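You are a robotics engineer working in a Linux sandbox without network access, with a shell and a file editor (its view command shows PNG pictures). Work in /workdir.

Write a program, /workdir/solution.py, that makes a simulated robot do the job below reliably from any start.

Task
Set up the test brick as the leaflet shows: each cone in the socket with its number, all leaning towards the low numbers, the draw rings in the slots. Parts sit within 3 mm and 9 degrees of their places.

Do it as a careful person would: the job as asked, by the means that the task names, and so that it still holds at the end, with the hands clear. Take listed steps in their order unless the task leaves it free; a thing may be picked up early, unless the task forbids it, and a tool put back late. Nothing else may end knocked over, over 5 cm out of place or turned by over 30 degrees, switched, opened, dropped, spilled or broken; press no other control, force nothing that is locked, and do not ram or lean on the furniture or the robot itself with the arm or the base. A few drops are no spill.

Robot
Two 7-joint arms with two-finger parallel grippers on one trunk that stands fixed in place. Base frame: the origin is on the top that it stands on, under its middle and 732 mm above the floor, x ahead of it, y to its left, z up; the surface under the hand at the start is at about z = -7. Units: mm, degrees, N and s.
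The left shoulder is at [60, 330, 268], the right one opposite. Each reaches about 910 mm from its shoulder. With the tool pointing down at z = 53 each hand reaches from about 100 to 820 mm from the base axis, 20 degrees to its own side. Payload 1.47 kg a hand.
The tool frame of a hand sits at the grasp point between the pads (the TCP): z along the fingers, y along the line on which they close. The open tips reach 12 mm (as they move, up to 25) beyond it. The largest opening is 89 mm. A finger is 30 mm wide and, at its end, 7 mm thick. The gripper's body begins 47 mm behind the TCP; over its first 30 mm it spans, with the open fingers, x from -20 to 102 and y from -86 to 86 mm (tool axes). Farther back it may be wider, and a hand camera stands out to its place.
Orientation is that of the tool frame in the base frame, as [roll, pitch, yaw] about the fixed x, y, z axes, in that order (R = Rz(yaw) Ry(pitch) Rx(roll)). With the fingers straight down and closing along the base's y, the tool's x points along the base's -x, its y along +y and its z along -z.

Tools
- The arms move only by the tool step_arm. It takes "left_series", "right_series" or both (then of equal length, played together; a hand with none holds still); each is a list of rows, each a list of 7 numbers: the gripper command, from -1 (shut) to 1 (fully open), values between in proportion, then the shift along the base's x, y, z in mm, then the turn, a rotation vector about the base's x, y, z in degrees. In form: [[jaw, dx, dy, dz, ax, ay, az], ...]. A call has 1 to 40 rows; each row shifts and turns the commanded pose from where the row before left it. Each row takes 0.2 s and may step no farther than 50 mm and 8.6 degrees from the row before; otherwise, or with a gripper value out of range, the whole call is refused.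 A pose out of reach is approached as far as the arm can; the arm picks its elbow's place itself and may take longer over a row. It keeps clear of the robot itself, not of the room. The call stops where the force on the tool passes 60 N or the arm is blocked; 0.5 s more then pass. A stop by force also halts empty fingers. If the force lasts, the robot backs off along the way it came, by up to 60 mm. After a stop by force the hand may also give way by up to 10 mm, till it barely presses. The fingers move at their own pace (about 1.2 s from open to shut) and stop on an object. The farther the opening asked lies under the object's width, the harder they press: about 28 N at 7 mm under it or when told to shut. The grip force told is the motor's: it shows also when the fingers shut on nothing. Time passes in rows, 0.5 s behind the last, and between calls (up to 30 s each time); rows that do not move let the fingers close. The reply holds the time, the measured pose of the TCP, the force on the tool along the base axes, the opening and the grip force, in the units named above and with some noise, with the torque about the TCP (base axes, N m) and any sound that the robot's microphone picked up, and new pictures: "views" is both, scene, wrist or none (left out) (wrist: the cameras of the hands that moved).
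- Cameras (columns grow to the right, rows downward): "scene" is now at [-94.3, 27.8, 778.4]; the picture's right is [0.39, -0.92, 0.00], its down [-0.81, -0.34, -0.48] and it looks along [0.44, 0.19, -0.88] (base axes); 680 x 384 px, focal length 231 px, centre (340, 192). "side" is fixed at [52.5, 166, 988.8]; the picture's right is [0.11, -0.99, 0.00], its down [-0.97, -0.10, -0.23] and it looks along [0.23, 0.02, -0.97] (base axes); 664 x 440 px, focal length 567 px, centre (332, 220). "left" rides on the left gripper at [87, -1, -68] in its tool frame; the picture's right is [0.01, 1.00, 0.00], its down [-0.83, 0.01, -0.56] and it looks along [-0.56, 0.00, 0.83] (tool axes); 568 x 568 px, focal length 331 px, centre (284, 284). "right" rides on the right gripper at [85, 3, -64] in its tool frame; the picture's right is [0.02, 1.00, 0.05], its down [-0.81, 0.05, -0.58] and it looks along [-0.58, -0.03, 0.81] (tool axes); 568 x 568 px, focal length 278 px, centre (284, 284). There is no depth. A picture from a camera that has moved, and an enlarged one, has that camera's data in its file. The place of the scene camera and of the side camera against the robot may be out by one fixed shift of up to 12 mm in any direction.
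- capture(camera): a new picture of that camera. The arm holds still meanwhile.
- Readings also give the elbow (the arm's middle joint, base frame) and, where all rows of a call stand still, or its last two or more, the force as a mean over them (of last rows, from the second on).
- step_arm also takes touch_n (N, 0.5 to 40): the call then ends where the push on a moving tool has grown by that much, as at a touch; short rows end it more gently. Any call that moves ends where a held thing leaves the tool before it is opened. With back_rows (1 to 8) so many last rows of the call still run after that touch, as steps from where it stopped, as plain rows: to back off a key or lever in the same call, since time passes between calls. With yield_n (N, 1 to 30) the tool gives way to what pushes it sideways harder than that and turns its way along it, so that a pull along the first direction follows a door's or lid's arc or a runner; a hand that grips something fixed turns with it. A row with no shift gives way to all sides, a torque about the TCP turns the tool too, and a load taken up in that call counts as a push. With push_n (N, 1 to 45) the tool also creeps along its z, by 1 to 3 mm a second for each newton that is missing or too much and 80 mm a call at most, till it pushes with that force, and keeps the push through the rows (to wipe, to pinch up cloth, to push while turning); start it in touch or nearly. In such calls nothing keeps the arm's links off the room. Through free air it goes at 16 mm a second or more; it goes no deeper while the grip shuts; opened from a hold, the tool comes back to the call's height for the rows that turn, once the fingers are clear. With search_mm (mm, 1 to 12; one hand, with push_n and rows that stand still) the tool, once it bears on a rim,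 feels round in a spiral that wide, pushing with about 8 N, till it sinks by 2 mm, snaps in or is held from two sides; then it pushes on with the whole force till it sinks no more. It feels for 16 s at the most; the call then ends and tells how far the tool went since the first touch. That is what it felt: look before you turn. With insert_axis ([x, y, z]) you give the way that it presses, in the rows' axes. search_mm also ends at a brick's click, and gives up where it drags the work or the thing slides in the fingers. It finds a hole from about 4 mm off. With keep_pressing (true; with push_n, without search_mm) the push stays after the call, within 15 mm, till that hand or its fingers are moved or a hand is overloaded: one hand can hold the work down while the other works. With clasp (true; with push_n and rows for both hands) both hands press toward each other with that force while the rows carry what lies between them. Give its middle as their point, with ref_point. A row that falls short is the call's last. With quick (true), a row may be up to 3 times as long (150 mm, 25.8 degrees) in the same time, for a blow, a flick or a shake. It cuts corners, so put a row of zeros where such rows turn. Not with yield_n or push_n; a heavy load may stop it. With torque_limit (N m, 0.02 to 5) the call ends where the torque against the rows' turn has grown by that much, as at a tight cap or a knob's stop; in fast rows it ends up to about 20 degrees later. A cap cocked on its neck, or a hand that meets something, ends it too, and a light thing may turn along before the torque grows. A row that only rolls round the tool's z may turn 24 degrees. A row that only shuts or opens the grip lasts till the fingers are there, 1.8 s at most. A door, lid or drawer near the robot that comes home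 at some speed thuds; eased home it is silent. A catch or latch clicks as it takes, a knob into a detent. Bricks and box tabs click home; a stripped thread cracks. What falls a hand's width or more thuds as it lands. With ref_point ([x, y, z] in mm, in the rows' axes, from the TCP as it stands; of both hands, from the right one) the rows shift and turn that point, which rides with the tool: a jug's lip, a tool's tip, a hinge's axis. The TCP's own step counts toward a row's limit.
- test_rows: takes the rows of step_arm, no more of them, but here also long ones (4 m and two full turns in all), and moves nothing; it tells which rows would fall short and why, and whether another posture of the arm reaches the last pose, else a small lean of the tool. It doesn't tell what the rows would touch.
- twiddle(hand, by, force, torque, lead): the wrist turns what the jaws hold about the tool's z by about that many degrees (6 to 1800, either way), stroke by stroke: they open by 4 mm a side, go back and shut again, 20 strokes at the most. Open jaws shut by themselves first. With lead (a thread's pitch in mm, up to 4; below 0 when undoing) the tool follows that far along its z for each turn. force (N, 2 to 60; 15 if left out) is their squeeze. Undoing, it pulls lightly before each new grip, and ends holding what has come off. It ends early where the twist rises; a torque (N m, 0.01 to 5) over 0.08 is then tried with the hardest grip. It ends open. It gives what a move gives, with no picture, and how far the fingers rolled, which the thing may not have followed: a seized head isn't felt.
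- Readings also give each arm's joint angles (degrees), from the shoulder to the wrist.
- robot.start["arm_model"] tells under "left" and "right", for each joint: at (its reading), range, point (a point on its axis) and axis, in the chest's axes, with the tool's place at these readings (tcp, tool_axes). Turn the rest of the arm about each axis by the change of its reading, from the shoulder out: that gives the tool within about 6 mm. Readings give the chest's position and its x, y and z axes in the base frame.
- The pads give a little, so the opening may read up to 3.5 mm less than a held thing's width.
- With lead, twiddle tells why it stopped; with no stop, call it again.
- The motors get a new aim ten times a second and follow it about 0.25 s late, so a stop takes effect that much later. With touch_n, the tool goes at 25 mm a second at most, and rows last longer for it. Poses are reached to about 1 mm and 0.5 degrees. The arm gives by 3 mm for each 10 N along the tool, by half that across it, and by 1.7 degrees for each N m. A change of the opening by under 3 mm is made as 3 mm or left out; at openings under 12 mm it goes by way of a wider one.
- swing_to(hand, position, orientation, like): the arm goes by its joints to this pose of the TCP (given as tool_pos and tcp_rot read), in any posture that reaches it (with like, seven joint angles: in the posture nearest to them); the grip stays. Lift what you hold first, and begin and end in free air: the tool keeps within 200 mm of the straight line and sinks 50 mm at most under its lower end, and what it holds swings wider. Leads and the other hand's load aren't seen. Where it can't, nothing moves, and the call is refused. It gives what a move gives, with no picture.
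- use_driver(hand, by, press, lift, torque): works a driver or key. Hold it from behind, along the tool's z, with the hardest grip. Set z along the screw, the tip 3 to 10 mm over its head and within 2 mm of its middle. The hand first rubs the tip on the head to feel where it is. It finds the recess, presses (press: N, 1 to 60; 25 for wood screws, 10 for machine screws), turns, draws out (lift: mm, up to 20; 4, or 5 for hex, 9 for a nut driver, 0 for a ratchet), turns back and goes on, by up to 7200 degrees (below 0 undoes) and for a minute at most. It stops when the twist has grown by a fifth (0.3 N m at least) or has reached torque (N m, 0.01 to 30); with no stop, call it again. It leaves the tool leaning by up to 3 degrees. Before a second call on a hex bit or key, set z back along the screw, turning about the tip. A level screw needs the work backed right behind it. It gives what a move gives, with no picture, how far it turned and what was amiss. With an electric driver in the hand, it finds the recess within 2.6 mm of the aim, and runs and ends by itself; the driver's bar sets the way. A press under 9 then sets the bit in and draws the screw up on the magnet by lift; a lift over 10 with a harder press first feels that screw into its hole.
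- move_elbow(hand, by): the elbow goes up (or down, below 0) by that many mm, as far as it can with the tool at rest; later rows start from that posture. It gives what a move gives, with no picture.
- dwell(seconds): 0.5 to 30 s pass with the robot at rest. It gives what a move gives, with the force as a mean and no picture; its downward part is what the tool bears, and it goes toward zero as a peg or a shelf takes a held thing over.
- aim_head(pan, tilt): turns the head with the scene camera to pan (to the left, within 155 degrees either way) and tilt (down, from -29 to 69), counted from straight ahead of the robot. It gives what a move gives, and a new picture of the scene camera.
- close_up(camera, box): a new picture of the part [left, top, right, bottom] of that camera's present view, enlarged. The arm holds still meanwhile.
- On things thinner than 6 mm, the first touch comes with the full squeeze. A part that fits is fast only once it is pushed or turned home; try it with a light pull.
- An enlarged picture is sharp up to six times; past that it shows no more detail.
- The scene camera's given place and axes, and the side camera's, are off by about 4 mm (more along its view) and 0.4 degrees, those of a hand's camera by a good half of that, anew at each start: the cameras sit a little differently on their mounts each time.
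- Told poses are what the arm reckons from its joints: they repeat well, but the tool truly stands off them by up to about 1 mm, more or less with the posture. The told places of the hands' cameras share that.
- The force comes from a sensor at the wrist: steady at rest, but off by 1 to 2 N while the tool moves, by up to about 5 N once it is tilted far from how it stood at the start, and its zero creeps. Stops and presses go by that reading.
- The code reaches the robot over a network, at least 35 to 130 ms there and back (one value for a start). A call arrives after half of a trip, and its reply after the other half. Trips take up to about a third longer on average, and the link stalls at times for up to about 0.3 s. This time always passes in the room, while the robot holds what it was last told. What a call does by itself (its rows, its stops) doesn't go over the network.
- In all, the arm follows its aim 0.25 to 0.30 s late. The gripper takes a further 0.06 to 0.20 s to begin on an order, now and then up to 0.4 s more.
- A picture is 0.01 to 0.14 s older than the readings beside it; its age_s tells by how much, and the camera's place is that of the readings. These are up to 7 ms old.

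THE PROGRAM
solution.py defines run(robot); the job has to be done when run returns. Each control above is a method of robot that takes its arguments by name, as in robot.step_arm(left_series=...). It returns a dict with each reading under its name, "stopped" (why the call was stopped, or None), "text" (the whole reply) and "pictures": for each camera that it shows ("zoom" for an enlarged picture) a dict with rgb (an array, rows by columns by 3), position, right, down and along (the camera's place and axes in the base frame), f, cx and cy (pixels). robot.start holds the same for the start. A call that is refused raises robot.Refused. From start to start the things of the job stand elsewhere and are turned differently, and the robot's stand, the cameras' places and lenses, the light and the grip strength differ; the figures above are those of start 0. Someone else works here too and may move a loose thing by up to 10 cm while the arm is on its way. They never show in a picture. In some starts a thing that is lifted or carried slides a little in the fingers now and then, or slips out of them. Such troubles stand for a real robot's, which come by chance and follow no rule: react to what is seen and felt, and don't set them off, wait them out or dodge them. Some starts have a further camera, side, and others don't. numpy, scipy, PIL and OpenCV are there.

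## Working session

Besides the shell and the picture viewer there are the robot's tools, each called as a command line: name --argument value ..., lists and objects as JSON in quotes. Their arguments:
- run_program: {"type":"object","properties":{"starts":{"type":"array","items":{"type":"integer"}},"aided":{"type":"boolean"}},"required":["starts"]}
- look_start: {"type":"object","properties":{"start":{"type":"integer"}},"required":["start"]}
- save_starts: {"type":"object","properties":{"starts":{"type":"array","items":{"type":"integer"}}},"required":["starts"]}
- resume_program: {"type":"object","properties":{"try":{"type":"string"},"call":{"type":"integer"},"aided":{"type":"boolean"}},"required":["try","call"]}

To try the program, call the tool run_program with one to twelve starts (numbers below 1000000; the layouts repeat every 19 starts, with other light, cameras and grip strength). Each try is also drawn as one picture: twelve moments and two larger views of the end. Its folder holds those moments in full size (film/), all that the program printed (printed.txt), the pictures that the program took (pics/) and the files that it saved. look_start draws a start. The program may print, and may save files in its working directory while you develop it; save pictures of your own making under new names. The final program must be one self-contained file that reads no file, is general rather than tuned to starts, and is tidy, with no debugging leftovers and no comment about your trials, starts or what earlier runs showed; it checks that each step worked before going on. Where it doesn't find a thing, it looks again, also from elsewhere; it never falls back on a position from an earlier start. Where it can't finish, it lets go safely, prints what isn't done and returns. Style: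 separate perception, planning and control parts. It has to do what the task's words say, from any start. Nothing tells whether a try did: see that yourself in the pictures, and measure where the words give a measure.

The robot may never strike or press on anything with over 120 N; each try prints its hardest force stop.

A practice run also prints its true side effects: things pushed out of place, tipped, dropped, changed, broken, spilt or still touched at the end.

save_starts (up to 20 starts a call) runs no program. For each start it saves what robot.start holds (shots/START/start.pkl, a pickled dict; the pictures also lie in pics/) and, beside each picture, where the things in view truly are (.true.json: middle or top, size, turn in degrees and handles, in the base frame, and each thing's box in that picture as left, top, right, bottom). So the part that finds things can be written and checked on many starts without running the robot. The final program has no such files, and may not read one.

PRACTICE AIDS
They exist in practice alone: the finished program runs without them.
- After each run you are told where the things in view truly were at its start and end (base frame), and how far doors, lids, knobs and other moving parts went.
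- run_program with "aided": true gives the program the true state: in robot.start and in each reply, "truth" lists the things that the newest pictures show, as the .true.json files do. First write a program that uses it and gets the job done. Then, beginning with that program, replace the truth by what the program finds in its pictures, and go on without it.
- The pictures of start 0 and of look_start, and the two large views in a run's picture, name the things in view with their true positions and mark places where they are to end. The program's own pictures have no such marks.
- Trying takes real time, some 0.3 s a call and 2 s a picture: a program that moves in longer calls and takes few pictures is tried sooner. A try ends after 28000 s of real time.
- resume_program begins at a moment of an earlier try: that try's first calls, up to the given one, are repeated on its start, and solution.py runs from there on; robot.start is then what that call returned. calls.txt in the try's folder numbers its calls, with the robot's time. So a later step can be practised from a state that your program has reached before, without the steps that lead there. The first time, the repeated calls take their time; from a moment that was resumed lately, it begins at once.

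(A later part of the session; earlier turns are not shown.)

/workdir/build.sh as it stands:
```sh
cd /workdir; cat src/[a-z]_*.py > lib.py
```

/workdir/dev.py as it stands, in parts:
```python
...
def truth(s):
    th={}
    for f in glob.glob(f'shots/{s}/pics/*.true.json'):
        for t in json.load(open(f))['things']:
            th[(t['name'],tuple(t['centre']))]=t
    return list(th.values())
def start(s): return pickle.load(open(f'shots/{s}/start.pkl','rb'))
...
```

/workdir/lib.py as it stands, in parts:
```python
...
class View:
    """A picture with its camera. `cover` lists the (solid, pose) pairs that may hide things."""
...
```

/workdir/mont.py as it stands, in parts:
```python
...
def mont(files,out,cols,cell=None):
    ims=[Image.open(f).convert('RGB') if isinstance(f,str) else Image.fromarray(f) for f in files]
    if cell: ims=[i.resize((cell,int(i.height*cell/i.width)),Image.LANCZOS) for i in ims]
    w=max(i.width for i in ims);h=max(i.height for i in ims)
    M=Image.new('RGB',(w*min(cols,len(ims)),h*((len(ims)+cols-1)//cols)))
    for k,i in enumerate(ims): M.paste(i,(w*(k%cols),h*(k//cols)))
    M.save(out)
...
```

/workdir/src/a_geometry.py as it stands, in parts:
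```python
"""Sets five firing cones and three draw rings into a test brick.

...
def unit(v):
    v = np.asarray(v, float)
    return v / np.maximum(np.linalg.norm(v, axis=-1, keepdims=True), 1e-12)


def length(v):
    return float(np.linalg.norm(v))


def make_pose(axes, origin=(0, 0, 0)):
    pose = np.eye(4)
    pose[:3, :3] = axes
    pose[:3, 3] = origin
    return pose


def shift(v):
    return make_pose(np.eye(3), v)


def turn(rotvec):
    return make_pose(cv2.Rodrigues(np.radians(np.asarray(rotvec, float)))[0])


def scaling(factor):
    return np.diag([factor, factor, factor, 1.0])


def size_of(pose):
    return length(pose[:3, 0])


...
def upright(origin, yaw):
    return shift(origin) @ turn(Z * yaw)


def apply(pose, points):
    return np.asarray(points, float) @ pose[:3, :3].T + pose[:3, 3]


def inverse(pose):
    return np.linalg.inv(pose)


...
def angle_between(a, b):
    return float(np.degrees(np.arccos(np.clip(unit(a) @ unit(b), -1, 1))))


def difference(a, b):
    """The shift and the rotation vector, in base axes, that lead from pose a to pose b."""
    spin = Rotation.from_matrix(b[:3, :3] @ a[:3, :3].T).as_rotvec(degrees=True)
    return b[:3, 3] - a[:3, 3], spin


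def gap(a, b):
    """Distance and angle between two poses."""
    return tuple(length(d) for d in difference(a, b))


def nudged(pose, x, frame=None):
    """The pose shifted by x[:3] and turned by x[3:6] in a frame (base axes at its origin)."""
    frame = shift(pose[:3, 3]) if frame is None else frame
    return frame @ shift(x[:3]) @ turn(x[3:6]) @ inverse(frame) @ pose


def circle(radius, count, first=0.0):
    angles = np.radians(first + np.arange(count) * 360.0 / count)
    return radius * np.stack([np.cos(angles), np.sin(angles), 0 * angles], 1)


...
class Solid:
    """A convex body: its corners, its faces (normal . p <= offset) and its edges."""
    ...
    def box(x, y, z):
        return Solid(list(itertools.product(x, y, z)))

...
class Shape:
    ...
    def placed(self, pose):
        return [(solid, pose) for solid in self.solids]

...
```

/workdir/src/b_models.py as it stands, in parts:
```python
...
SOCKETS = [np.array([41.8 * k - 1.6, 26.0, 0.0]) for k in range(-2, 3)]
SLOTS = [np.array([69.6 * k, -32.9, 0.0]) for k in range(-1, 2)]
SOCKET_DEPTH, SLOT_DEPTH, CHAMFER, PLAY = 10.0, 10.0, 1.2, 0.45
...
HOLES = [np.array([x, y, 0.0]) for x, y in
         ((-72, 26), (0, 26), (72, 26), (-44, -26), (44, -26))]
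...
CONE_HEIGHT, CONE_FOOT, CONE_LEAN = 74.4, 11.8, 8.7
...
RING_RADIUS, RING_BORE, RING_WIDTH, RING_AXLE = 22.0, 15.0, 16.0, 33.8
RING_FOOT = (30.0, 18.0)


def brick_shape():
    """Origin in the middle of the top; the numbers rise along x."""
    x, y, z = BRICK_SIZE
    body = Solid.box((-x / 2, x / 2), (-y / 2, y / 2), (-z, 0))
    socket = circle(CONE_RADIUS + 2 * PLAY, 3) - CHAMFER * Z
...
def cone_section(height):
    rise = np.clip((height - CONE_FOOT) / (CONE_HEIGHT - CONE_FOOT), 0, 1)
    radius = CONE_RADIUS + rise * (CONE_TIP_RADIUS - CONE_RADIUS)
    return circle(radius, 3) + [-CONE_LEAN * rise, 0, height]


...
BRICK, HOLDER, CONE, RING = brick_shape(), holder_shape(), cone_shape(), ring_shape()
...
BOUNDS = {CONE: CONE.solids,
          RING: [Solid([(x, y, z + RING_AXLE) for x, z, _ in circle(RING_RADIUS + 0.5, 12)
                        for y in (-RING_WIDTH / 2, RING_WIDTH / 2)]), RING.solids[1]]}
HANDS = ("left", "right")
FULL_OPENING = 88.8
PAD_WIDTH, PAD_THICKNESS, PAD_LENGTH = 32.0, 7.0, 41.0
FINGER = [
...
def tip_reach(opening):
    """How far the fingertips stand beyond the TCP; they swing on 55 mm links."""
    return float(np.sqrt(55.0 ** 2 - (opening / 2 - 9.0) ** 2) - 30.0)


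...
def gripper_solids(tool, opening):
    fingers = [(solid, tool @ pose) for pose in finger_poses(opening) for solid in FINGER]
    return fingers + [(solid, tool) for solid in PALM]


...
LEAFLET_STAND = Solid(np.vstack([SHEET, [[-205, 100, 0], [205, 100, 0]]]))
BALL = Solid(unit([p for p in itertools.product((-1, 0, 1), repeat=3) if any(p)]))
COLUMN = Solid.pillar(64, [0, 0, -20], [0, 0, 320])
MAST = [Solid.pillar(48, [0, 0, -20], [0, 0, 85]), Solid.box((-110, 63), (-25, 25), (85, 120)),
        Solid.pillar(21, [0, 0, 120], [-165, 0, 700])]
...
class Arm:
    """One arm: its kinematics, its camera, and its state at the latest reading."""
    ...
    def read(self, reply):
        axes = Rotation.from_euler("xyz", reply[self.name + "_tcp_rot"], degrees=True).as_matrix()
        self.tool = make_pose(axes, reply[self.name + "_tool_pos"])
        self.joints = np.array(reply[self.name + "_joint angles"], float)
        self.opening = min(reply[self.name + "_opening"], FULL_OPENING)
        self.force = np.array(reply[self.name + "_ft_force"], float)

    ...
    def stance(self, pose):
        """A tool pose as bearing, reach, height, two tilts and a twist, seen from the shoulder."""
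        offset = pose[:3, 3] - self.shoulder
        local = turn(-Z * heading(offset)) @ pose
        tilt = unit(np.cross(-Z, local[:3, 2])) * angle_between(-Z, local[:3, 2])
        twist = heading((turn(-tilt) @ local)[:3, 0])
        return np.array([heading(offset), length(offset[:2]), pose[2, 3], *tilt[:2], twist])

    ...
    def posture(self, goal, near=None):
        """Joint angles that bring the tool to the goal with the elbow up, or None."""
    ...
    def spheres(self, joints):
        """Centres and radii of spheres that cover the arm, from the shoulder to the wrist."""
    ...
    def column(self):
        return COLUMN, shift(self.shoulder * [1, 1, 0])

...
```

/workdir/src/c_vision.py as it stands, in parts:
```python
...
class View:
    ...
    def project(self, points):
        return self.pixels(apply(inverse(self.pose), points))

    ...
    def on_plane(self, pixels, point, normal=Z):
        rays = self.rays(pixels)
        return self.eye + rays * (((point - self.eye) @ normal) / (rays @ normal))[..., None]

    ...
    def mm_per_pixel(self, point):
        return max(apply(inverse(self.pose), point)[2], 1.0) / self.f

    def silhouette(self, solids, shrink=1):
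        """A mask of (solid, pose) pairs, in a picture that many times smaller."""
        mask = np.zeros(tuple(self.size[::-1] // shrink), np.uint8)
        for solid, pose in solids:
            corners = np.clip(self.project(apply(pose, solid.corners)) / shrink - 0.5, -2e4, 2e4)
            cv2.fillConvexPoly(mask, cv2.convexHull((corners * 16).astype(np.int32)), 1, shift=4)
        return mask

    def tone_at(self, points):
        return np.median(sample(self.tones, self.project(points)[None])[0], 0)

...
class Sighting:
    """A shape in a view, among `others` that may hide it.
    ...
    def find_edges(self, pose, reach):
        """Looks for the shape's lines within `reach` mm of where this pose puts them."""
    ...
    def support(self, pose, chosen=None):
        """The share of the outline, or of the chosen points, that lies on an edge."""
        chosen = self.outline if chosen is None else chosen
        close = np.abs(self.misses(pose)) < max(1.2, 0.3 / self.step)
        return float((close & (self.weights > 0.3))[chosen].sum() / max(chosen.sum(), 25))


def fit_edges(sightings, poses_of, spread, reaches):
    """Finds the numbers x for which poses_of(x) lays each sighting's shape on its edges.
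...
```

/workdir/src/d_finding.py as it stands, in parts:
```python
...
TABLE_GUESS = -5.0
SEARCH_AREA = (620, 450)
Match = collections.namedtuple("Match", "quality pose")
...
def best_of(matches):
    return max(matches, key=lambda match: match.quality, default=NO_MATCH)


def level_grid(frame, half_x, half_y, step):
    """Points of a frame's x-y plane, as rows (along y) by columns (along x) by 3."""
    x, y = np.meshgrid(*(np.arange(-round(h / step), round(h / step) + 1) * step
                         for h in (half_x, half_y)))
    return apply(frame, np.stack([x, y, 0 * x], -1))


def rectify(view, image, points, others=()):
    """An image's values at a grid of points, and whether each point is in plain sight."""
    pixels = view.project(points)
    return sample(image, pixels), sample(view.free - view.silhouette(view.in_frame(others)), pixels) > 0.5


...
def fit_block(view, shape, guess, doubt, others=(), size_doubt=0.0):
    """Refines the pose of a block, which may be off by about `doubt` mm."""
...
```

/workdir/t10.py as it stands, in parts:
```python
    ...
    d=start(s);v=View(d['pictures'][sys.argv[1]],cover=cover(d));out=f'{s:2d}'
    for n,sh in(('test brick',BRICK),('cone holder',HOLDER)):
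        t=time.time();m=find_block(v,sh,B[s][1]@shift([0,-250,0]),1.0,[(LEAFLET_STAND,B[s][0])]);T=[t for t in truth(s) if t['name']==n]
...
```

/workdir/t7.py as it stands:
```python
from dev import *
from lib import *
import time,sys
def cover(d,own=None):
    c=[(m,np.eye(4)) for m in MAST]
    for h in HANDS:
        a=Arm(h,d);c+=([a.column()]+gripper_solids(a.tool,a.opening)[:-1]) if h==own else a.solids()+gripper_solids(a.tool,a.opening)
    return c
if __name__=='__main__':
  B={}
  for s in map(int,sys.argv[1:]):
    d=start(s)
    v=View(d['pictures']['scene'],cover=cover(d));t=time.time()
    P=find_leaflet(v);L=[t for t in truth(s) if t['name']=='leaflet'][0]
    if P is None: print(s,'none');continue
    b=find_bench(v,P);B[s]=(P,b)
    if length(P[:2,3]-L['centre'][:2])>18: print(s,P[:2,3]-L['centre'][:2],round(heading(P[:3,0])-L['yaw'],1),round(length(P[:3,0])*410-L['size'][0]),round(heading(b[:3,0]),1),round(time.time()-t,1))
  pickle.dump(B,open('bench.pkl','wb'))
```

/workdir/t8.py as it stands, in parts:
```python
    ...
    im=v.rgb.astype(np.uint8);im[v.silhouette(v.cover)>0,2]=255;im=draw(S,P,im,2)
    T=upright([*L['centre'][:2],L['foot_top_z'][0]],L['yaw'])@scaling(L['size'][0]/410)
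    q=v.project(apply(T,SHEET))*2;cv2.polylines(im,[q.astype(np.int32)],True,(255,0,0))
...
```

```bash
cd /workdir && cat >> src/d_finding.py <<'E'


def measure_block(views, shape, guess, others=()):
    """A block's pose with its true height and scale, from views of different sides."""
    def poses(x):
        return [nudged(guess, x) @ scaling(1 + x[6])] * len(views)

    sightings = [Sighting(view, shape, None, others) for view in views]
    x, _ = fit_edges(sightings, poses, [5, 5, 6, 0, 0, 2, 0.04], [6, 4, 3, 2, 1.5, 1])
    pose = poses(x)[0]
    return Match(min(fit_block(view, shape, pose, 1, others).quality for view in views), pose)


def part_mask(view, shape, pose, shrink=1):
    """The pixels that a part fills; one can see through a ring."""
    mask = view.silhouette(shape.placed(pose), shrink)
    bores = [view.fill([apply(pose, corners)], shrink) for corners, _ in shape.rims]
    return mask & ~np.min(bores, 0) if bores else mask


def colour_in(view, mask):
    chosen = view.tones[(mask > 0) & (view.free > 0)]
    return np.median(chosen, 0) if len(chosen) else np.zeros(3, np.float32)


def refine(sighting, guess, spread, frame=None):
    """Lays a part on its edges; `spread` tells how far it may shift and turn in the frame."""
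    reaches = [r for r in (8, 5, 3) if r <= 1.5 * max(spread[:3])] + [2, 1, 0.6]
    x, _ = fit_edges([sighting], lambda x: [nudged(guess, x, frame)], spread, reaches)
    pose = nudged(guess, x, frame)
    sighting.find_edges(pose, 2.0)
    return Match(sighting.support(pose), pose)


def fit_part(view, shape, guess, spread, others=(), frame=None):
    """Refines the pose of a part that is known to within a few mm."""
    likeness = view.likeness(colour_in(view, part_mask(view, shape, guess)))
    return refine(Sighting(view, shape, likeness, others), guess, spread, frame)


def find_cone_in_hole(view, floor, others):
    """The match and the colour of a cone that stands, turned any way, on a hole's floor."""
    colour = view.tone_at(apply(floor, np.vstack([circle(3, 6) + Z * z for z in range(16, 34, 3)])))
    sighting = Sighting(view, CONE, view.likeness(colour), others)
    return best_of(refine(sighting, floor @ turn(Z * yaw), [2, 2, 0.2, 0, 0, 15])
                   for yaw in range(0, 360, 20)), colour


def name_cones(colours):
    """For the tones of all five cones, which of CONE_TINTS each one has."""
    seen, known = (np.array(c) - np.mean(c, 0) for c in (colours, list(CONE_TINTS.values())))
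    cost = (((seen[:, None] - known) * [0.5, 1, 1]) ** 2).sum(-1)
    return linear_sum_assignment(cost)[1]


def find_blobs(view, tint, area, others):
    """Patches on the bench that differ from it by about this tint, the likeliest first.

    Each is given by its middle in the picture and its colour.
    """
    tones, seen = rectify(view, view.tones, level_grid(area, *SEARCH_AREA, 8), others)
    if seen.sum() < 30:
        return []
    weights = np.float32([0.3, 1, 0.7])
    off, wanted = (view.tones - np.median(tones[seen], 0)) * weights, tint * weights
    share = off @ wanted / (wanted @ wanted)
    astray = np.linalg.norm(off - share[..., None] * wanted, axis=-1) / length(wanted)
    score = np.minimum(share, 1.2) - astray / np.maximum(share, 1)
    mask = np.uint8((score > 0.25) & (view.free > 0))
    count, labels, stats, middles = cv2.connectedComponentsWithStats(
        cv2.morphologyEx(mask, cv2.MORPH_OPEN, np.ones((3, 3))))
    blobs = []
    for k in range(1, count):
        point = view.on_plane(middles[k] + 0.5, area[:3, 3] + 25 * Z)
        extent = stats[k, cv2.CC_STAT_AREA] * view.mm_per_pixel(point) ** 2
        if 120 < extent < 6000 and np.all(np.abs(apply(inverse(area), point)[:2]) < SEARCH_AREA):
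            merit = score[labels == k].mean() * min(extent, 600)
            blobs.append((merit, middles[k] + 0.5, colour_in(view, labels == k)))
    return [blob[1:] for blob in sorted(blobs, key=lambda blob: -blob[0])]


def find_part(view, shape, colour, rests, pixel, others=()):
    """The best match near a pixel for a part that lies, turned any way, in one of these rests."""
    sighting = Sighting(view, shape, view.likeness(colour), others)
    shrink = max(1, int(1.0 / view.mm_per_pixel(view.on_plane(pixel, rests[0][:3, 3]))))
    evidence = cv2.resize(np.float32((sighting.likeness - 0.35) * view.free),
                          tuple(view.size // shrink), interpolation=cv2.INTER_AREA)
    slack = 20
    evidence = np.pad(evidence, slack)
    guesses = []
    for rest, yaw in itertools.product(rests, range(0, 360, 10)):
        pose = turn(Z * yaw) @ rest
        middle = apply(pose, shape.middle)
        mask = part_mask(view, shape, shift(view.on_plane(pixel, middle) - middle) @ pose, shrink)
        halo = cv2.dilate(mask, np.ones((7, 7)))
        left, top, width, height = cv2.boundingRect(halo)
        if not width:
            continue
        pattern = np.float32(1.5 * mask - 0.5 * halo)[top:top + height, left:left + width]
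        window = evidence[top:top + height + 2 * slack, left:left + width + 2 * slack]
        _, score, _, at = cv2.minMaxLoc(cv2.matchTemplate(window, pattern, cv2.TM_CCORR))
        found = view.on_plane(pixel + (np.array(at) - slack) * shrink, middle)
        guesses.append(Match(score, shift(found - middle) @ pose))
    guesses.sort(key=lambda guess: -guess.quality)
    return best_of(refine(sighting, guess.pose, [3, 3, 0.3, 0, 0, 8]) for guess in guesses[:10])
E
cat > src/e_world.py <<'E'


# ======================================================================================
# What is known about the bench
# ======================================================================================

class Part:
    """A cone or a ring. `pose` is None while it is not known to rest anywhere."""

    def __init__(self, name, shape, seat, tint):
        self.name, self.shape, self.seat, self.tint = name, shape, seat, np.float32(tint)
        self.pose = self.carrier = None

    def rests(self, pose, carrier=None):
        """Notes where the part is, and in which block."""
        self.pose, self.carrier = pose, carrier

    def middle(self):
        return apply(self.pose, self.shape.middle)

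    def solids(self, pose):
        return [(solid, pose) for solid in BOUNDS[self.shape]]


class World:
    def __init__(self, leaflet, bench):
        self.leaflet, self.bench = leaflet, bench
        self.table, self.scale = TABLE_GUESS, 1.0
        self.blocks = {}
        self.cones = [Part(f"cone {number}", CONE, socket - SOCKET_DEPTH * Z, tint)
                      for socket, (number, tint) in zip(SOCKETS, CONE_TINTS.items())]
        self.rings = [Part(f"ring {k + 1}", RING, slot - SLOT_DEPTH * Z, RING_TINT)
                      for k, slot in enumerate(SLOTS)]
        self.parts = self.cones + self.rings

    def area(self):
        """A frame in the middle of the bench's top, in front of the leaflet."""
        return self.bench @ shift([0, -250, self.table - self.bench[2, 3]])

    def move_block(self, shape, pose):
        """Notes a block's new pose; what stands in it goes along."""
        for part in self.parts:
            if part.carrier is shape:
                part.pose = pose @ inverse(self.blocks[shape]) @ part.pose
        self.blocks[shape] = pose

    def goals(self, part):
        """The poses in which a part sits right."""
        seat = self.blocks[BRICK] @ shift(part.seat)
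        return [seat] if part.shape is CONE else [seat, seat @ turn(Z * 180)]

    def solids(self, *without):
        """The loose things, as (solid, pose) pairs."""
        pairs = [(LEAFLET_STAND, self.leaflet)]
        for shape, pose in self.blocks.items():
            if shape not in without:
                pairs += shape.placed(pose)
        for part in self.parts:
            if part.pose is not None and part not in without:
                pairs += part.solids(part.pose)
        return pairs
E
cat > src/f_planning.py <<'E'


# ======================================================================================
# Planning
# ======================================================================================

CRUISE = 115.0
Grip = collections.namedtuple("Grip", "tool width cost")
Transfer = collections.namedtuple("Transfer", "cost arm grip opening goal")


class Bodies:
    """Some (solid, pose) pairs, prepared for measuring distances to each of them."""

    def __init__(self, pairs):
        points = [apply(pose, solid.skeleton) for solid, pose in pairs]
        normals = [unit(solid.normals @ pose[:3, :3].T) for solid, pose in pairs]
        self.offsets = np.concatenate([(p @ n.T).max(0) for p, n in zip(points, normals)])
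        self.points, self.normals = np.vstack(points), np.vstack(normals)
        self.first_point, self.first_face = (np.cumsum([0] + [len(a) for a in arrays[:-1]])
                                             for arrays in (points, normals))

    def distances(self, points):
        """A table of bodies by points."""
        heights = self.normals @ points.T - self.offsets[:, None]
        return np.array([rows.max(0) for rows in np.split(heights, self.first_face[1:])])

    def gaps(self, other, pose):
        """Each body's distance from the other bodies at that pose."""
        there = self.distances(apply(pose, other.points)).min(1)
        back = other.distances(apply(inverse(pose), self.points)).min(0)
        return np.minimum(there, np.minimum.reduceat(back, self.first_point))


def hand_bodies(opening, load=()):
    return Bodies(gripper_solids(np.eye(4), opening) + list(load))


def pinch(point, closing, along, width, pitch):
    """The tool whose fingertips meet at the point, pitched about the closing axis from `along`."""
    frame = make_pose(np.stack([np.cross(closing, along), closing, along], 1), point)
    return frame @ turn(Y * pitch) @ shift(-Z * tip_reach(width))


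def standing_grips(shape, pose):
    """Grips from above: a cone between a face and the edge opposite, a ring across either way."""
    lines = []
    if shape is CONE:
        low, high = (apply(pose, cone_section(height)) for height in (34, 44))
        for edge, a, b in ((0, 1, 2), (1, 2, 0), (2, 0, 1)):
            closing = unit(np.cross(high[a] - low[a], low[b] - low[a]))
            across = (low[a] - low[edge]) @ closing
            along = np.cross(closing, unit(low[b] - low[a]))
            lines.append((low[edge] + closing * across / 2, closing, along, abs(across), 0))
    else:
        x, y, z = unit(pose[:3, :3].T)
        lines = [(apply(pose, Z * (RING_AXLE - 2)), y, -z, RING_WIDTH * size_of(pose), 0),
                 (apply(pose, Z * (RING_AXLE - 9)), x, -z, 2 * RING_RADIUS * size_of(pose), 3)]
    return [Grip(pinch(point, closing * sign, along, width, pitch), width,
                 cost + (pitch / 22) ** 2 + 0.3 * (pitch < 0))
            for point, closing, along, width, cost in lines for sign in (1, -1)
            for pitch in (0, 12, -12, 25, -25, 40, -40, 55, -55)]


def way_out(shape, pose):
    """The direction in which open fingers come on to a standing part and leave it."""
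    lean = -CONE_LEAN / (CONE_HEIGHT - CONE_FOOT) if shape is CONE else 0.0
    return unit(Z + lean * unit(pose[:3, 0]) * [1, 1, 0])


def hover(tool, shape, pose):
    """The tool drawn back from a part till the fingertips are just above it."""
    tips = apply(tool, [[x, 0, tip_reach(20)] for x in (-PAD_WIDTH / 2, PAD_WIDTH / 2)])
    rise = apply(pose, shape.corners)[:, 2].max() + 12 - tips[:, 2].min()
    return shift(way_out(shape, pose) * rise) @ tool


class Planner:
    """Plans for one arm, among the things as they are known now."""

    def __init__(self, world, arm, other, without=()):
        self.world, self.arm = world, arm
        loose = world.solids(*without)
        fixed = [(WALL, world.bench), other.column()] + [(solid, np.eye(4)) for solid in MAST]
        self.screens = [arm.column()] + fixed + loose[:1]
        self.things = Bodies(self.screens + [(TOP, world.area())] + loose[1:])
        self.doubts = np.zeros(len(self.things.first_face))
        self.doubts[:len(self.screens)] = 8
        self.doubts[len(self.screens) - 1] = world.leaflet_doubt
        centres, radii = other.spheres(other.joints)
        self.other = (np.vstack([centres, apply(other.tool, [[0, 0, -40], [30, 0, -100]])]),
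                      np.append(radii, [85, 90]))

    def room(self, hand, tool, joints):
        """The room to spare from each obstacle."""
        centres, radii = self.arm.spheres(joints)
        arm_gaps = (self.things.distances(centres) - radii).min(1) - 8
        arm_gaps[0] = np.inf
        gaps = np.minimum(self.things.gaps(hand, tool), arm_gaps) - self.doubts
        others, other_radii = self.other
        apart = np.minimum((np.linalg.norm(others[:, None] - centres, axis=2) - radii).min(1),
                           hand.distances(apply(inverse(tool), others)).min(0))
        return np.append(gaps, (apart - other_radii).min() - 25)

    def strain(self, hand, tools, least=2.0):
        """A cost for passing through these poses; infinite if one is out of reach or too tight."""
        joints, cost = None, 0.0
        for tool in tools:
            joints = self.arm.posture(tool, joints)
            if joints is None:
                return np.inf
            spare = np.minimum(joints - self.arm.low, self.arm.high - joints).min()
            room = self.room(hand, tool, joints).min()
            if room < least or spare < 7 or joints[3] < STRAIGHT_ELBOW or abs(joints[5]) < 8:
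                return np.inf
            cost = max(cost, 8 / (room + 1 - min(least, 0)) + (12 / spare) ** 2
                       + (15 / joints[5]) ** 2 + (joints[4] / 70) ** 2)
        return cost

    def raised(self, hand, tool, level=CRUISE):
        """The tool lifted till the hand and its load are above all that stands in the kit."""
        lowest = apply(tool, hand.points)[:, 2].min()
        return shift(Z * max(0.0, self.world.table + level - lowest)) @ tool

    def leg(self, start, end):
        """Poses between two stances, a row apart."""
        change = np.abs(end - start)
        sweep = np.radians(change[0]) * max(start[1], end[1])
        spin = abs(end[0] + end[5] - start[0] - start[5]) + length(change[3:5])
        count = int(max(length([sweep, *change[1:3]]) / 40, spin / 7.5)) + 1
        return [self.arm.pose(stance) for stance in np.linspace(start, end, count + 1)]

    def passable(self, hand, path, needed):
        joints = None
        for tool in path:
            joints = self.arm.posture(tool, joints)
            if joints is None or np.any(self.room(hand, tool, joints) < needed):
                return False
        return True

    def routes(self, hand, start, goal):
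        """Paths that go up, across and down again without touching anything."""
        ends = [(tool, self.arm.posture(tool)) for tool in (start, goal)]
        needed = np.min([self.room(hand, tool, self.arm.joints if joints is None else joints)
                         for tool, joints in ends], 0)
        needed = np.minimum(np.minimum(needed / 2, needed - 2), 12)
        first, last, up, over = (self.arm.stance(tool) for tool in (
            start, goal, self.raised(hand, start), self.raised(hand, goal)))
        detours = itertools.product((0, 60, 130, 220), (0, -70, 70, -160), (0, -70, 70, -160))
        for rise, *bulges in sorted(detours, key=lambda d: np.abs(d).sum()):
            middle = [stance + [0, bulge, rise, 0, 0, 0] for stance, bulge in zip((up, over), bulges)]
            stances = [first, *middle, last]
            path = [pose for a, b in zip(stances, stances[1:]) if length(b - a) > 0.5
                    for pose in self.leg(a, b)][1:-1]
            if self.passable(hand, path, needed):
                yield path + [goal]

    def effort(self, tool):
        change = self.arm.stance(tool) - self.arm.stance(self.arm.tool)
        return length(change / [60, 400, 400, 90, 90, 180])

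    def viewpoints(self, hand, target, distance, unlike=()):
        """Tool poses from which the hand camera sees a point, from another side than `unlike`."""
        options, ahead = [], 27.0
        slants = {30: 0, 18: 1.0, 42: 1.5, -22: 2.0, -34: 2.5}
        for side, slant, far in itertools.product(range(0, 360, 20), slants, (1, 1.3, 1.7)):
            aim = self.arm.camera[:3, 3] + apply(turn(-Y * ahead), Z * distance * far)
            tool = upright(target, side) @ turn(Y * (slant - ahead)) @ turn(X * 180) @ shift(-aim)
            eye = apply(tool, self.arm.camera[:3, 3])
            alike = sum(max(0, 50 - angle_between(eye - target, e - target)) for e in unlike)
            twist = abs(self.arm.stance(tool)[5])
            cost = slants[slant] + 5 * (far - 1) + alike / 6 + self.effort(tool) + (twist / 140) ** 4
            options.append((cost, tool, eye))
        for _, tool, eye in sorted(options, key=lambda option: option[0]):
            sight = np.linspace(eye, target, 20)[:-2]
            if (self.things.distances(sight)[:len(self.screens)].min() > 15
                    and gap(tool, self.raised(hand, tool))[0] == 0
                    and self.strain(hand, [tool], least=12) < 4):
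                yield tool

    def parking_places(self, hand):
        """Poses that keep the arm out of the other one's way and of the head's sight."""
        middle = self.world.area()[:3, 3]
        options = []
        for bearing, reach in itertools.product(range(-150, 151, 15), (300, 380)):
            tool = self.arm.pose([bearing, reach, self.world.table + 340, 0, 0, 0])
            if self.strain(hand, [tool], least=20) < np.inf:
                away = min(length((tool[:3, 3] - middle)[:2]), 650)
                inward = max(0, 330 - tool[1, 3] * np.sign(self.arm.shoulder[1]))
                options.append((self.effort(tool) + (inward - away) / 80, tool))
        return [tool for _, tool in sorted(options, key=lambda option: option[0])]

    def visit_cost(self, part, pose, tool, width, opening):
        """The cost of the open hand's way to a part at this pose, and of lifting it from there."""
        empty = hand_bodies(opening)
        full = hand_bodies(width, part.solids(inverse(tool) @ pose))
        above, lifted = hover(tool, part.shape, pose), self.raised(full, tool)
        cost = self.strain(empty, [tool, between(tool, above, 0.5), above, self.raised(empty, above)])
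        if cost == np.inf:
            return cost
        return cost + 0.3 * self.strain(full, [shift(Z * 25) @ tool, shift(Z * 55) @ tool, lifted])

    def transfers(self, part, grips, goals):
        """The ways to take a part from where it rests to one of the goals."""
        found = []
        for grip in sorted(grips, key=lambda grip: grip.cost):
            if len(found) > 5 and grip.cost > min(transfer.cost for transfer in found):
                break
            taking, opening = min(
                (extra + self.visit_cost(part, part.pose, grip.tool, grip.width, opening), opening)
                for extra, opening in ((0, grip.width + 20), (0.7, grip.width + 10)))
            for goal in goals if taking < np.inf else ():
                tool = goal @ inverse(part.pose) @ grip.tool
                setting = self.visit_cost(part, goal, tool, grip.width, grip.width + RELEASE)
                swing = abs(self.arm.stance(tool)[5] - self.arm.stance(grip.tool)[5])
                cost = grip.cost + taking + setting + swing / 300 + 0.3 * self.effort(grip.tool)
                if cost < np.inf:
                    found.append(Transfer(cost, self.arm, grip, opening, goal))
        return sorted(found, key=lambda transfer: transfer.cost)
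E
python3 - <<'E'
s=open('/workdir/src/b_models.py').read()
s=s.replace("COLUMN = ","TOP = Solid.box((-2000, 2000), (-2000, 2000), (-500, 0))\nWALL = Solid.box((-2000, 2000), (120, 900), (-500, 2000))\nCOLUMN = ")
s=s.replace("FULL_OPENING = 88.8\n","FULL_OPENING, RELEASE, STRAIGHT_ELBOW = 88.8, 10.0, 38.0\n")
s=s.replace('''RING_FOOT = (30.0, 18.0)
''','''RING_FOOT = (30.0, 18.0)

# How a part's tone differs from the bench's: pink, yellow, green, blue, white; brick red.
CONE_TINTS = {8: (0.5, 0.3, -0.15), 9: (0.3, 0.0, 0.75), 10: (0.25, -0.4, -0.05),
              11: (0.3, -0.35, -0.6), 12: (0.8, -0.1, -0.15)}
RING_TINT = (0.0, 0.5, 0.2)
''')
open('/workdir/src/b_models.py','w').write(s)
s=open('/workdir/src/a_geometry.py').read()
s=s.replace('''def nudged(''','''def between(a, b, share):
    return nudged(a, np.concatenate(difference(a, b)) * share)


def nudged(''')
open('/workdir/src/a_geometry.py','w').write(s)
s=open('/workdir/src/e_world.py').read()
s=s.replace("self.leaflet, self.bench = leaflet, bench","self.leaflet, self.leaflet_doubt, self.bench = leaflet, 20.0, bench")
open('/workdir/src/e_world.py','w').write(s)
s=open('/workdir/src/c_vision.py').read()
a=s.index("    def silhouette");b=s.index("    def tone_at")
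s=s[:a]+'''    def fill(self, clouds, shrink=1):
        """A mask of the hulls of some sets of points, in a picture that many times smaller."""
        mask = np.zeros(tuple(self.size[::-1] // shrink), np.uint8)
        for points in clouds:
            corners = np.clip(self.project(points) / shrink - 0.5, -2e4, 2e4)
            cv2.fillConvexPoly(mask, cv2.convexHull((corners * 16).astype(np.int32)), 1, shift=4)
        return mask

    def silhouette(self, solids, shrink=1):
        return self.fill([apply(pose, solid.corners) for solid, pose in solids], shrink)

'''+s[b:]
open('/workdir/src/c_vision.py','w').write(s)
E
sh build.sh
cat > t12.py <<'E'
from t7 import *
B=pickle.load(open('bench.pkl','rb'))
def tpose(t,sh,sc): 
    P=turn(Z*t['yaw'])@scaling(sc);return shift(t['centre']-apply(P,sh.middle))@P
def true_world(s):
    w=World(*B[s]);T=truth(s);b=[t for t in T if t['name']=='test brick'][0]
    w.scale=b['size'][0]/228;w.table=b['foot_top_z'][0];w.blocks[BRICK]=tpose(b,BRICK,w.scale)
    for t in T:
        if t['name']=='cone holder': w.blocks[HOLDER]=tpose(t,HOLDER,w.scale)
    for p,t in zip(w.cones,[t for t in T if t['name']=='firing cone']): p.rests(tpose(t,CONE,w.scale),HOLDER)
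    if HOLDER in w.blocks:
        rng=np.random.default_rng(s)
        for p,k in zip(w.cones,rng.permutation(5)): p.rests(w.blocks[HOLDER]@upright(HOLES[k]-10*Z,rng.uniform(0,360)),HOLDER)
    for p,t in zip(w.rings,[t for t in T if t['name']=='draw ring']): p.rests(tpose(t,RING,w.scale))
    return w
def put(a,T): a.tool=T;a.joints=a.posture(T)
if __name__=='__main__':
  for s in map(int,sys.argv[1:]):
    d=start(s);w=true_world(s);A=[Arm(h,d) for h in HANDS];t0=time.time()
    A.sort(key=lambda a:length((a.shoulder-w.area()[:3,3])[:2]))
    out=f'{s:2d} {A[0].name[0]} wall'+str([int(120-apply(inverse(w.bench),a.shoulder)[1]) for a in A])
    for a,o in (A[::-1],A):
        P=Planner(w,a,o);h=hand_bodies(88)
        for T in P.parking_places(h)[:6]:
            if next(P.routes(h,a.tool,T),None): put(a,T);out+=f' park {a.stance(T)[:2]}';break
        else: out+=' NOPARK'
    for p in w.parts:
        if p.pose is None: out+=' ?';continue
        out+=' '
        for a,o in (A,A[::-1]):
            P=Planner(w,a,o,[p]);f=P.transfers(p,standing_grips(p.shape,p.pose),w.goals(p))
            out+=(f'{f[0].cost:.1f}' if f else '-')
            if f and f[0].cost<5: break
            out+='/'
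        p.rests(w.goals(p)[0],BRICK)
    print(out,f'{time.time()-t0:.0f}s',flush=True)
E
export OMP_NUM_THREADS=1 OPENBLAS_NUM_THREADS=1; python3 t12.py $(seq 0 18) > a.txt & python3 t12.py $(seq 19 37) > b.txt; wait; cat a.txt b.txt
```

```text
 0 l wall[648, 530] park [-30. 380.] park [105. 380.] 3.4 5.8/3.4 4.6 4.3 4.1 9.4/7.5/ 4.5 3.3 6s
 1 r wall[679, 110] NOPARK park [-90. 380.] -/3.1 -/5.1/ -/3.1 7.6/2.6 4.1 -/2.0 4.7 3.2 6s
 2 l wall[704, 195] park [ 30. 300.] park [105. 380.] 2.8 3.4 3.1 3.4 2.6 -/5.1/ 3.4 3.0 8s
 3 l wall[721, 232] NOPARK park [ 90. 380.] 2.6 3.5 3.1 3.2 -/-/ -/2.3 4.0 7.3/-/ 8s
 4 r wall[672, 130] NOPARK park [-105.  380.] -/3.3 -/2.6 -/5.1/ -/4.2 5.2/3.0 10.6/-/ 8.1/6.8/ 2.9 6s
 5 l wall[645, 688] park [-15. 380.] park [135. 380.] 7.1/-/ 3.6 3.5 4.7 3.7 7.8/2.6 7.4/3.5 6.2/2.7 5s
 6 r wall[778, 222] park [-150.  300.] park [-75. 380.] 2.3 3.4 3.7 3.6 3.4 3.8 2.6 3.5 8s
 7 l wall[606, 645] park [  0. 380.] park [150. 380.] 3.3 3.3 4.1 3.4 3.3 10.2/6.9/ 4.7 3.8 4s
 8 r wall[692, 603] park [ 30. 380.] park [-90. 380.] 4.3 3.8 3.6 4.2 3.8 5.6/3.0 4.0 3.0 5s
 9 l wall[681, 225] NOPARK park [105. 380.] 6.9/2.3 5.7/5.1/ 4.5 4.9 3.9 12.0/5.4/ -/2.5 6.4/-/ 8s
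10 r wall[662, 638] park [ 30. 380.] park [-90. 380.] 3.6 3.6 4.6 4.0 4.8 5.9/7.2/ 5.5/-/ 11.2/-/ 5s
11 l wall[702, 704] park [-15. 380.] park [120. 380.] 2.6 3.6 3.1 3.9 3.0 4.9 3.8 3.2 5s
12 r wall[743, 227] park [-150.  380.] park [-90. 380.] 3.1 3.4 3.6 3.4 3.6 3.1 3.3 3.1 9s
13 r wall[750, 99] NOPARK park [-45. 380.] 2.7 3.2 2.8 3.9 2.7 -/-/ 2.4 5.3/-/ 4s
14 l wall[686, 250] NOPARK park [ 90. 380.] 6.6/4.2 7.0/-/ 9.5/-/ 7.2/11.8/ -/3.6 12.9/4.2 8.8/4.8 -/-/ 11s
15 r wall[700, 130] NOPARK park [-90. 380.] -/2.5 6.3/3.8 -/3.0 5.1/2.6 3.8 4.6 4.0 2.2 5s
16 l wall[737, 232] park [150. 380.] park [ 75. 380.] 2.2 3.8 3.6 2.8 3.2 7.7/2.4 4.1 4.1 9s
17 r wall[712, 74] NOPARK park [-75. 380.] 6.0/-/ -/5.2/ 8.7/5.5/ -/2.9 -/3.2 3.3 7.2/3.5 6.8/6.1/ 6s
18 l wall[708, 332] NOPARK park [ 90. 380.] 2.5 9.9/2.7 7.9/6.1/ -/6.0/ 8.3/-/ 6.6/6.8/ -/2.7 -/4.6 11s
19 l wall[640, 526] park [-30. 380.] park [120. 380.] 3.3 4.3 4.0 5.4/3.4 4.0 -/3.3 4.5 3.3 6s
20 r wall[678, 107] NOPARK park [-90. 380.] -/4.0 -/3.3 5.9/3.0 -/4.9 10.2/2.6 8.7/2.0 3.1 2.5 6s
21 l wall[707, 192] park [ 30. 300.] park [ 90. 380.] 2.4 3.5 2.8 3.0 2.6 -/10.7/ 3.3 2.9 8s
22 l wall[709, 221] NOPARK park [105. 380.] 2.2 3.9 3.4 3.1 9.5/-/ -/2.3 4.1 7.3/-/ 9s
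23 r wall[672, 130] NOPARK park [-105.  380.] 4.8 3.7 3.5 7.5/5.7/ 3.3 3.1 7.8/6.9/ 2.5 4s
24 l wall[656, 707] park [-15. 380.] park [120. 380.] 4.8 7.1/-/ 3.9 3.8 4.0 7.7/3.0 7.3/3.9 6.1/2.8 6s
25 r wall[784, 226] NOPARK park [-75. 380.] 3.0 4.2 3.3 3.1 3.6 3.5 2.6 3.5 8s
26 l wall[601, 640] park [  0. 380.] park [150. 380.] 2.7 4.3 3.9 4.7 4.9 10.1/7.0/ 4.7 3.8 5s
27 r wall[720, 629] park [ 30. 380.] park [-90. 380.] 3.0 3.8 3.4 5.6/3.8 3.3 5.5/3.0 4.0 3.0 5s
28 l wall[673, 213] NOPARK park [105. 380.] 3.9 5.4/5.0/ 5.3/2.1 4.1 3.9 11.9/5.4/ -/2.5 6.4/-/ 9s
29 r wall[643, 619] park [ 30. 380.] park [-90. 380.] 3.7 3.7 3.9 3.9 4.1 5.9/7.2/ 5.5/-/ 11.8/-/ 5s
30 l wall[710, 701] park [-15. 380.] park [120. 380.] 2.8 4.3 4.4 3.4 4.0 4.9 3.7 3.2 5s
31 r wall[749, 235] park [-150.  300.] park [-90. 380.] 3.4 3.5 2.9 3.6 3.0 3.1 3.3 3.1 9s
32 r wall[754, 104] NOPARK park [-45. 380.] -/2.8 3.2 5.3/4.8 3.2 2.9 -/-/ 7.2/6.7/ 5.3/-/ 4s
33 l wall[668, 234] NOPARK park [ 90. 380.] 15.2/-/ 11.8/6.5/ -/-/ 13.6/-/ 7.7/3.1 13.1/4.2 10.0/4.8 -/-/ 10s
34 r wall[698, 128] NOPARK park [-90. 380.] -/3.0 -/-/ 6.2/3.2 6.7/2.9 4.0 4.8 5.1/2.4 2.2 5s
35 l wall[738, 232] NOPARK park [ 75. 380.] 2.2 3.8 3.1 3.2 3.8 7.7/2.4 6.0/2.3 4.1 8s
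36 r wall[717, 80] NOPARK park [-75. 380.] -/-/ -/5.3/ -/8.5/ -/-/ -/4.6 13.2/10.9/ 13.6/2.6 11.8/6.0/ 7s
37 l wall[703, 332] NOPARK park [ 90. 380.] -/-/ -/4.6 -/-/ -/-/ -/6.3/ -/6.8/ -/2.7 6.4/4.6 10s
```

```bash
cd /workdir && cat > t13.py <<'E'
from t7 import *
B=pickle.load(open('bench.pkl','rb'));ims=[]
for s in (1,13,17,14,3,18,9,15):
    d=start(s);v=View(d['pictures']['scene']);im=np.clip(255*(v.rgb/255)**.7,0,255).astype(np.uint8)
    for y,c in((120,(255,0,0)),(220,(0,255,0))):
        q=v.project(apply(B[s][1],[[x,y,0] for x in range(-700,701,50)]))
        for p in q: cv2.circle(im,tuple(p.astype(int)),1,c,-1)
    ims.append(im)
mont(ims,'v/m.png',2,800)
E
python3 t13.py
```

```text
(no output)
```

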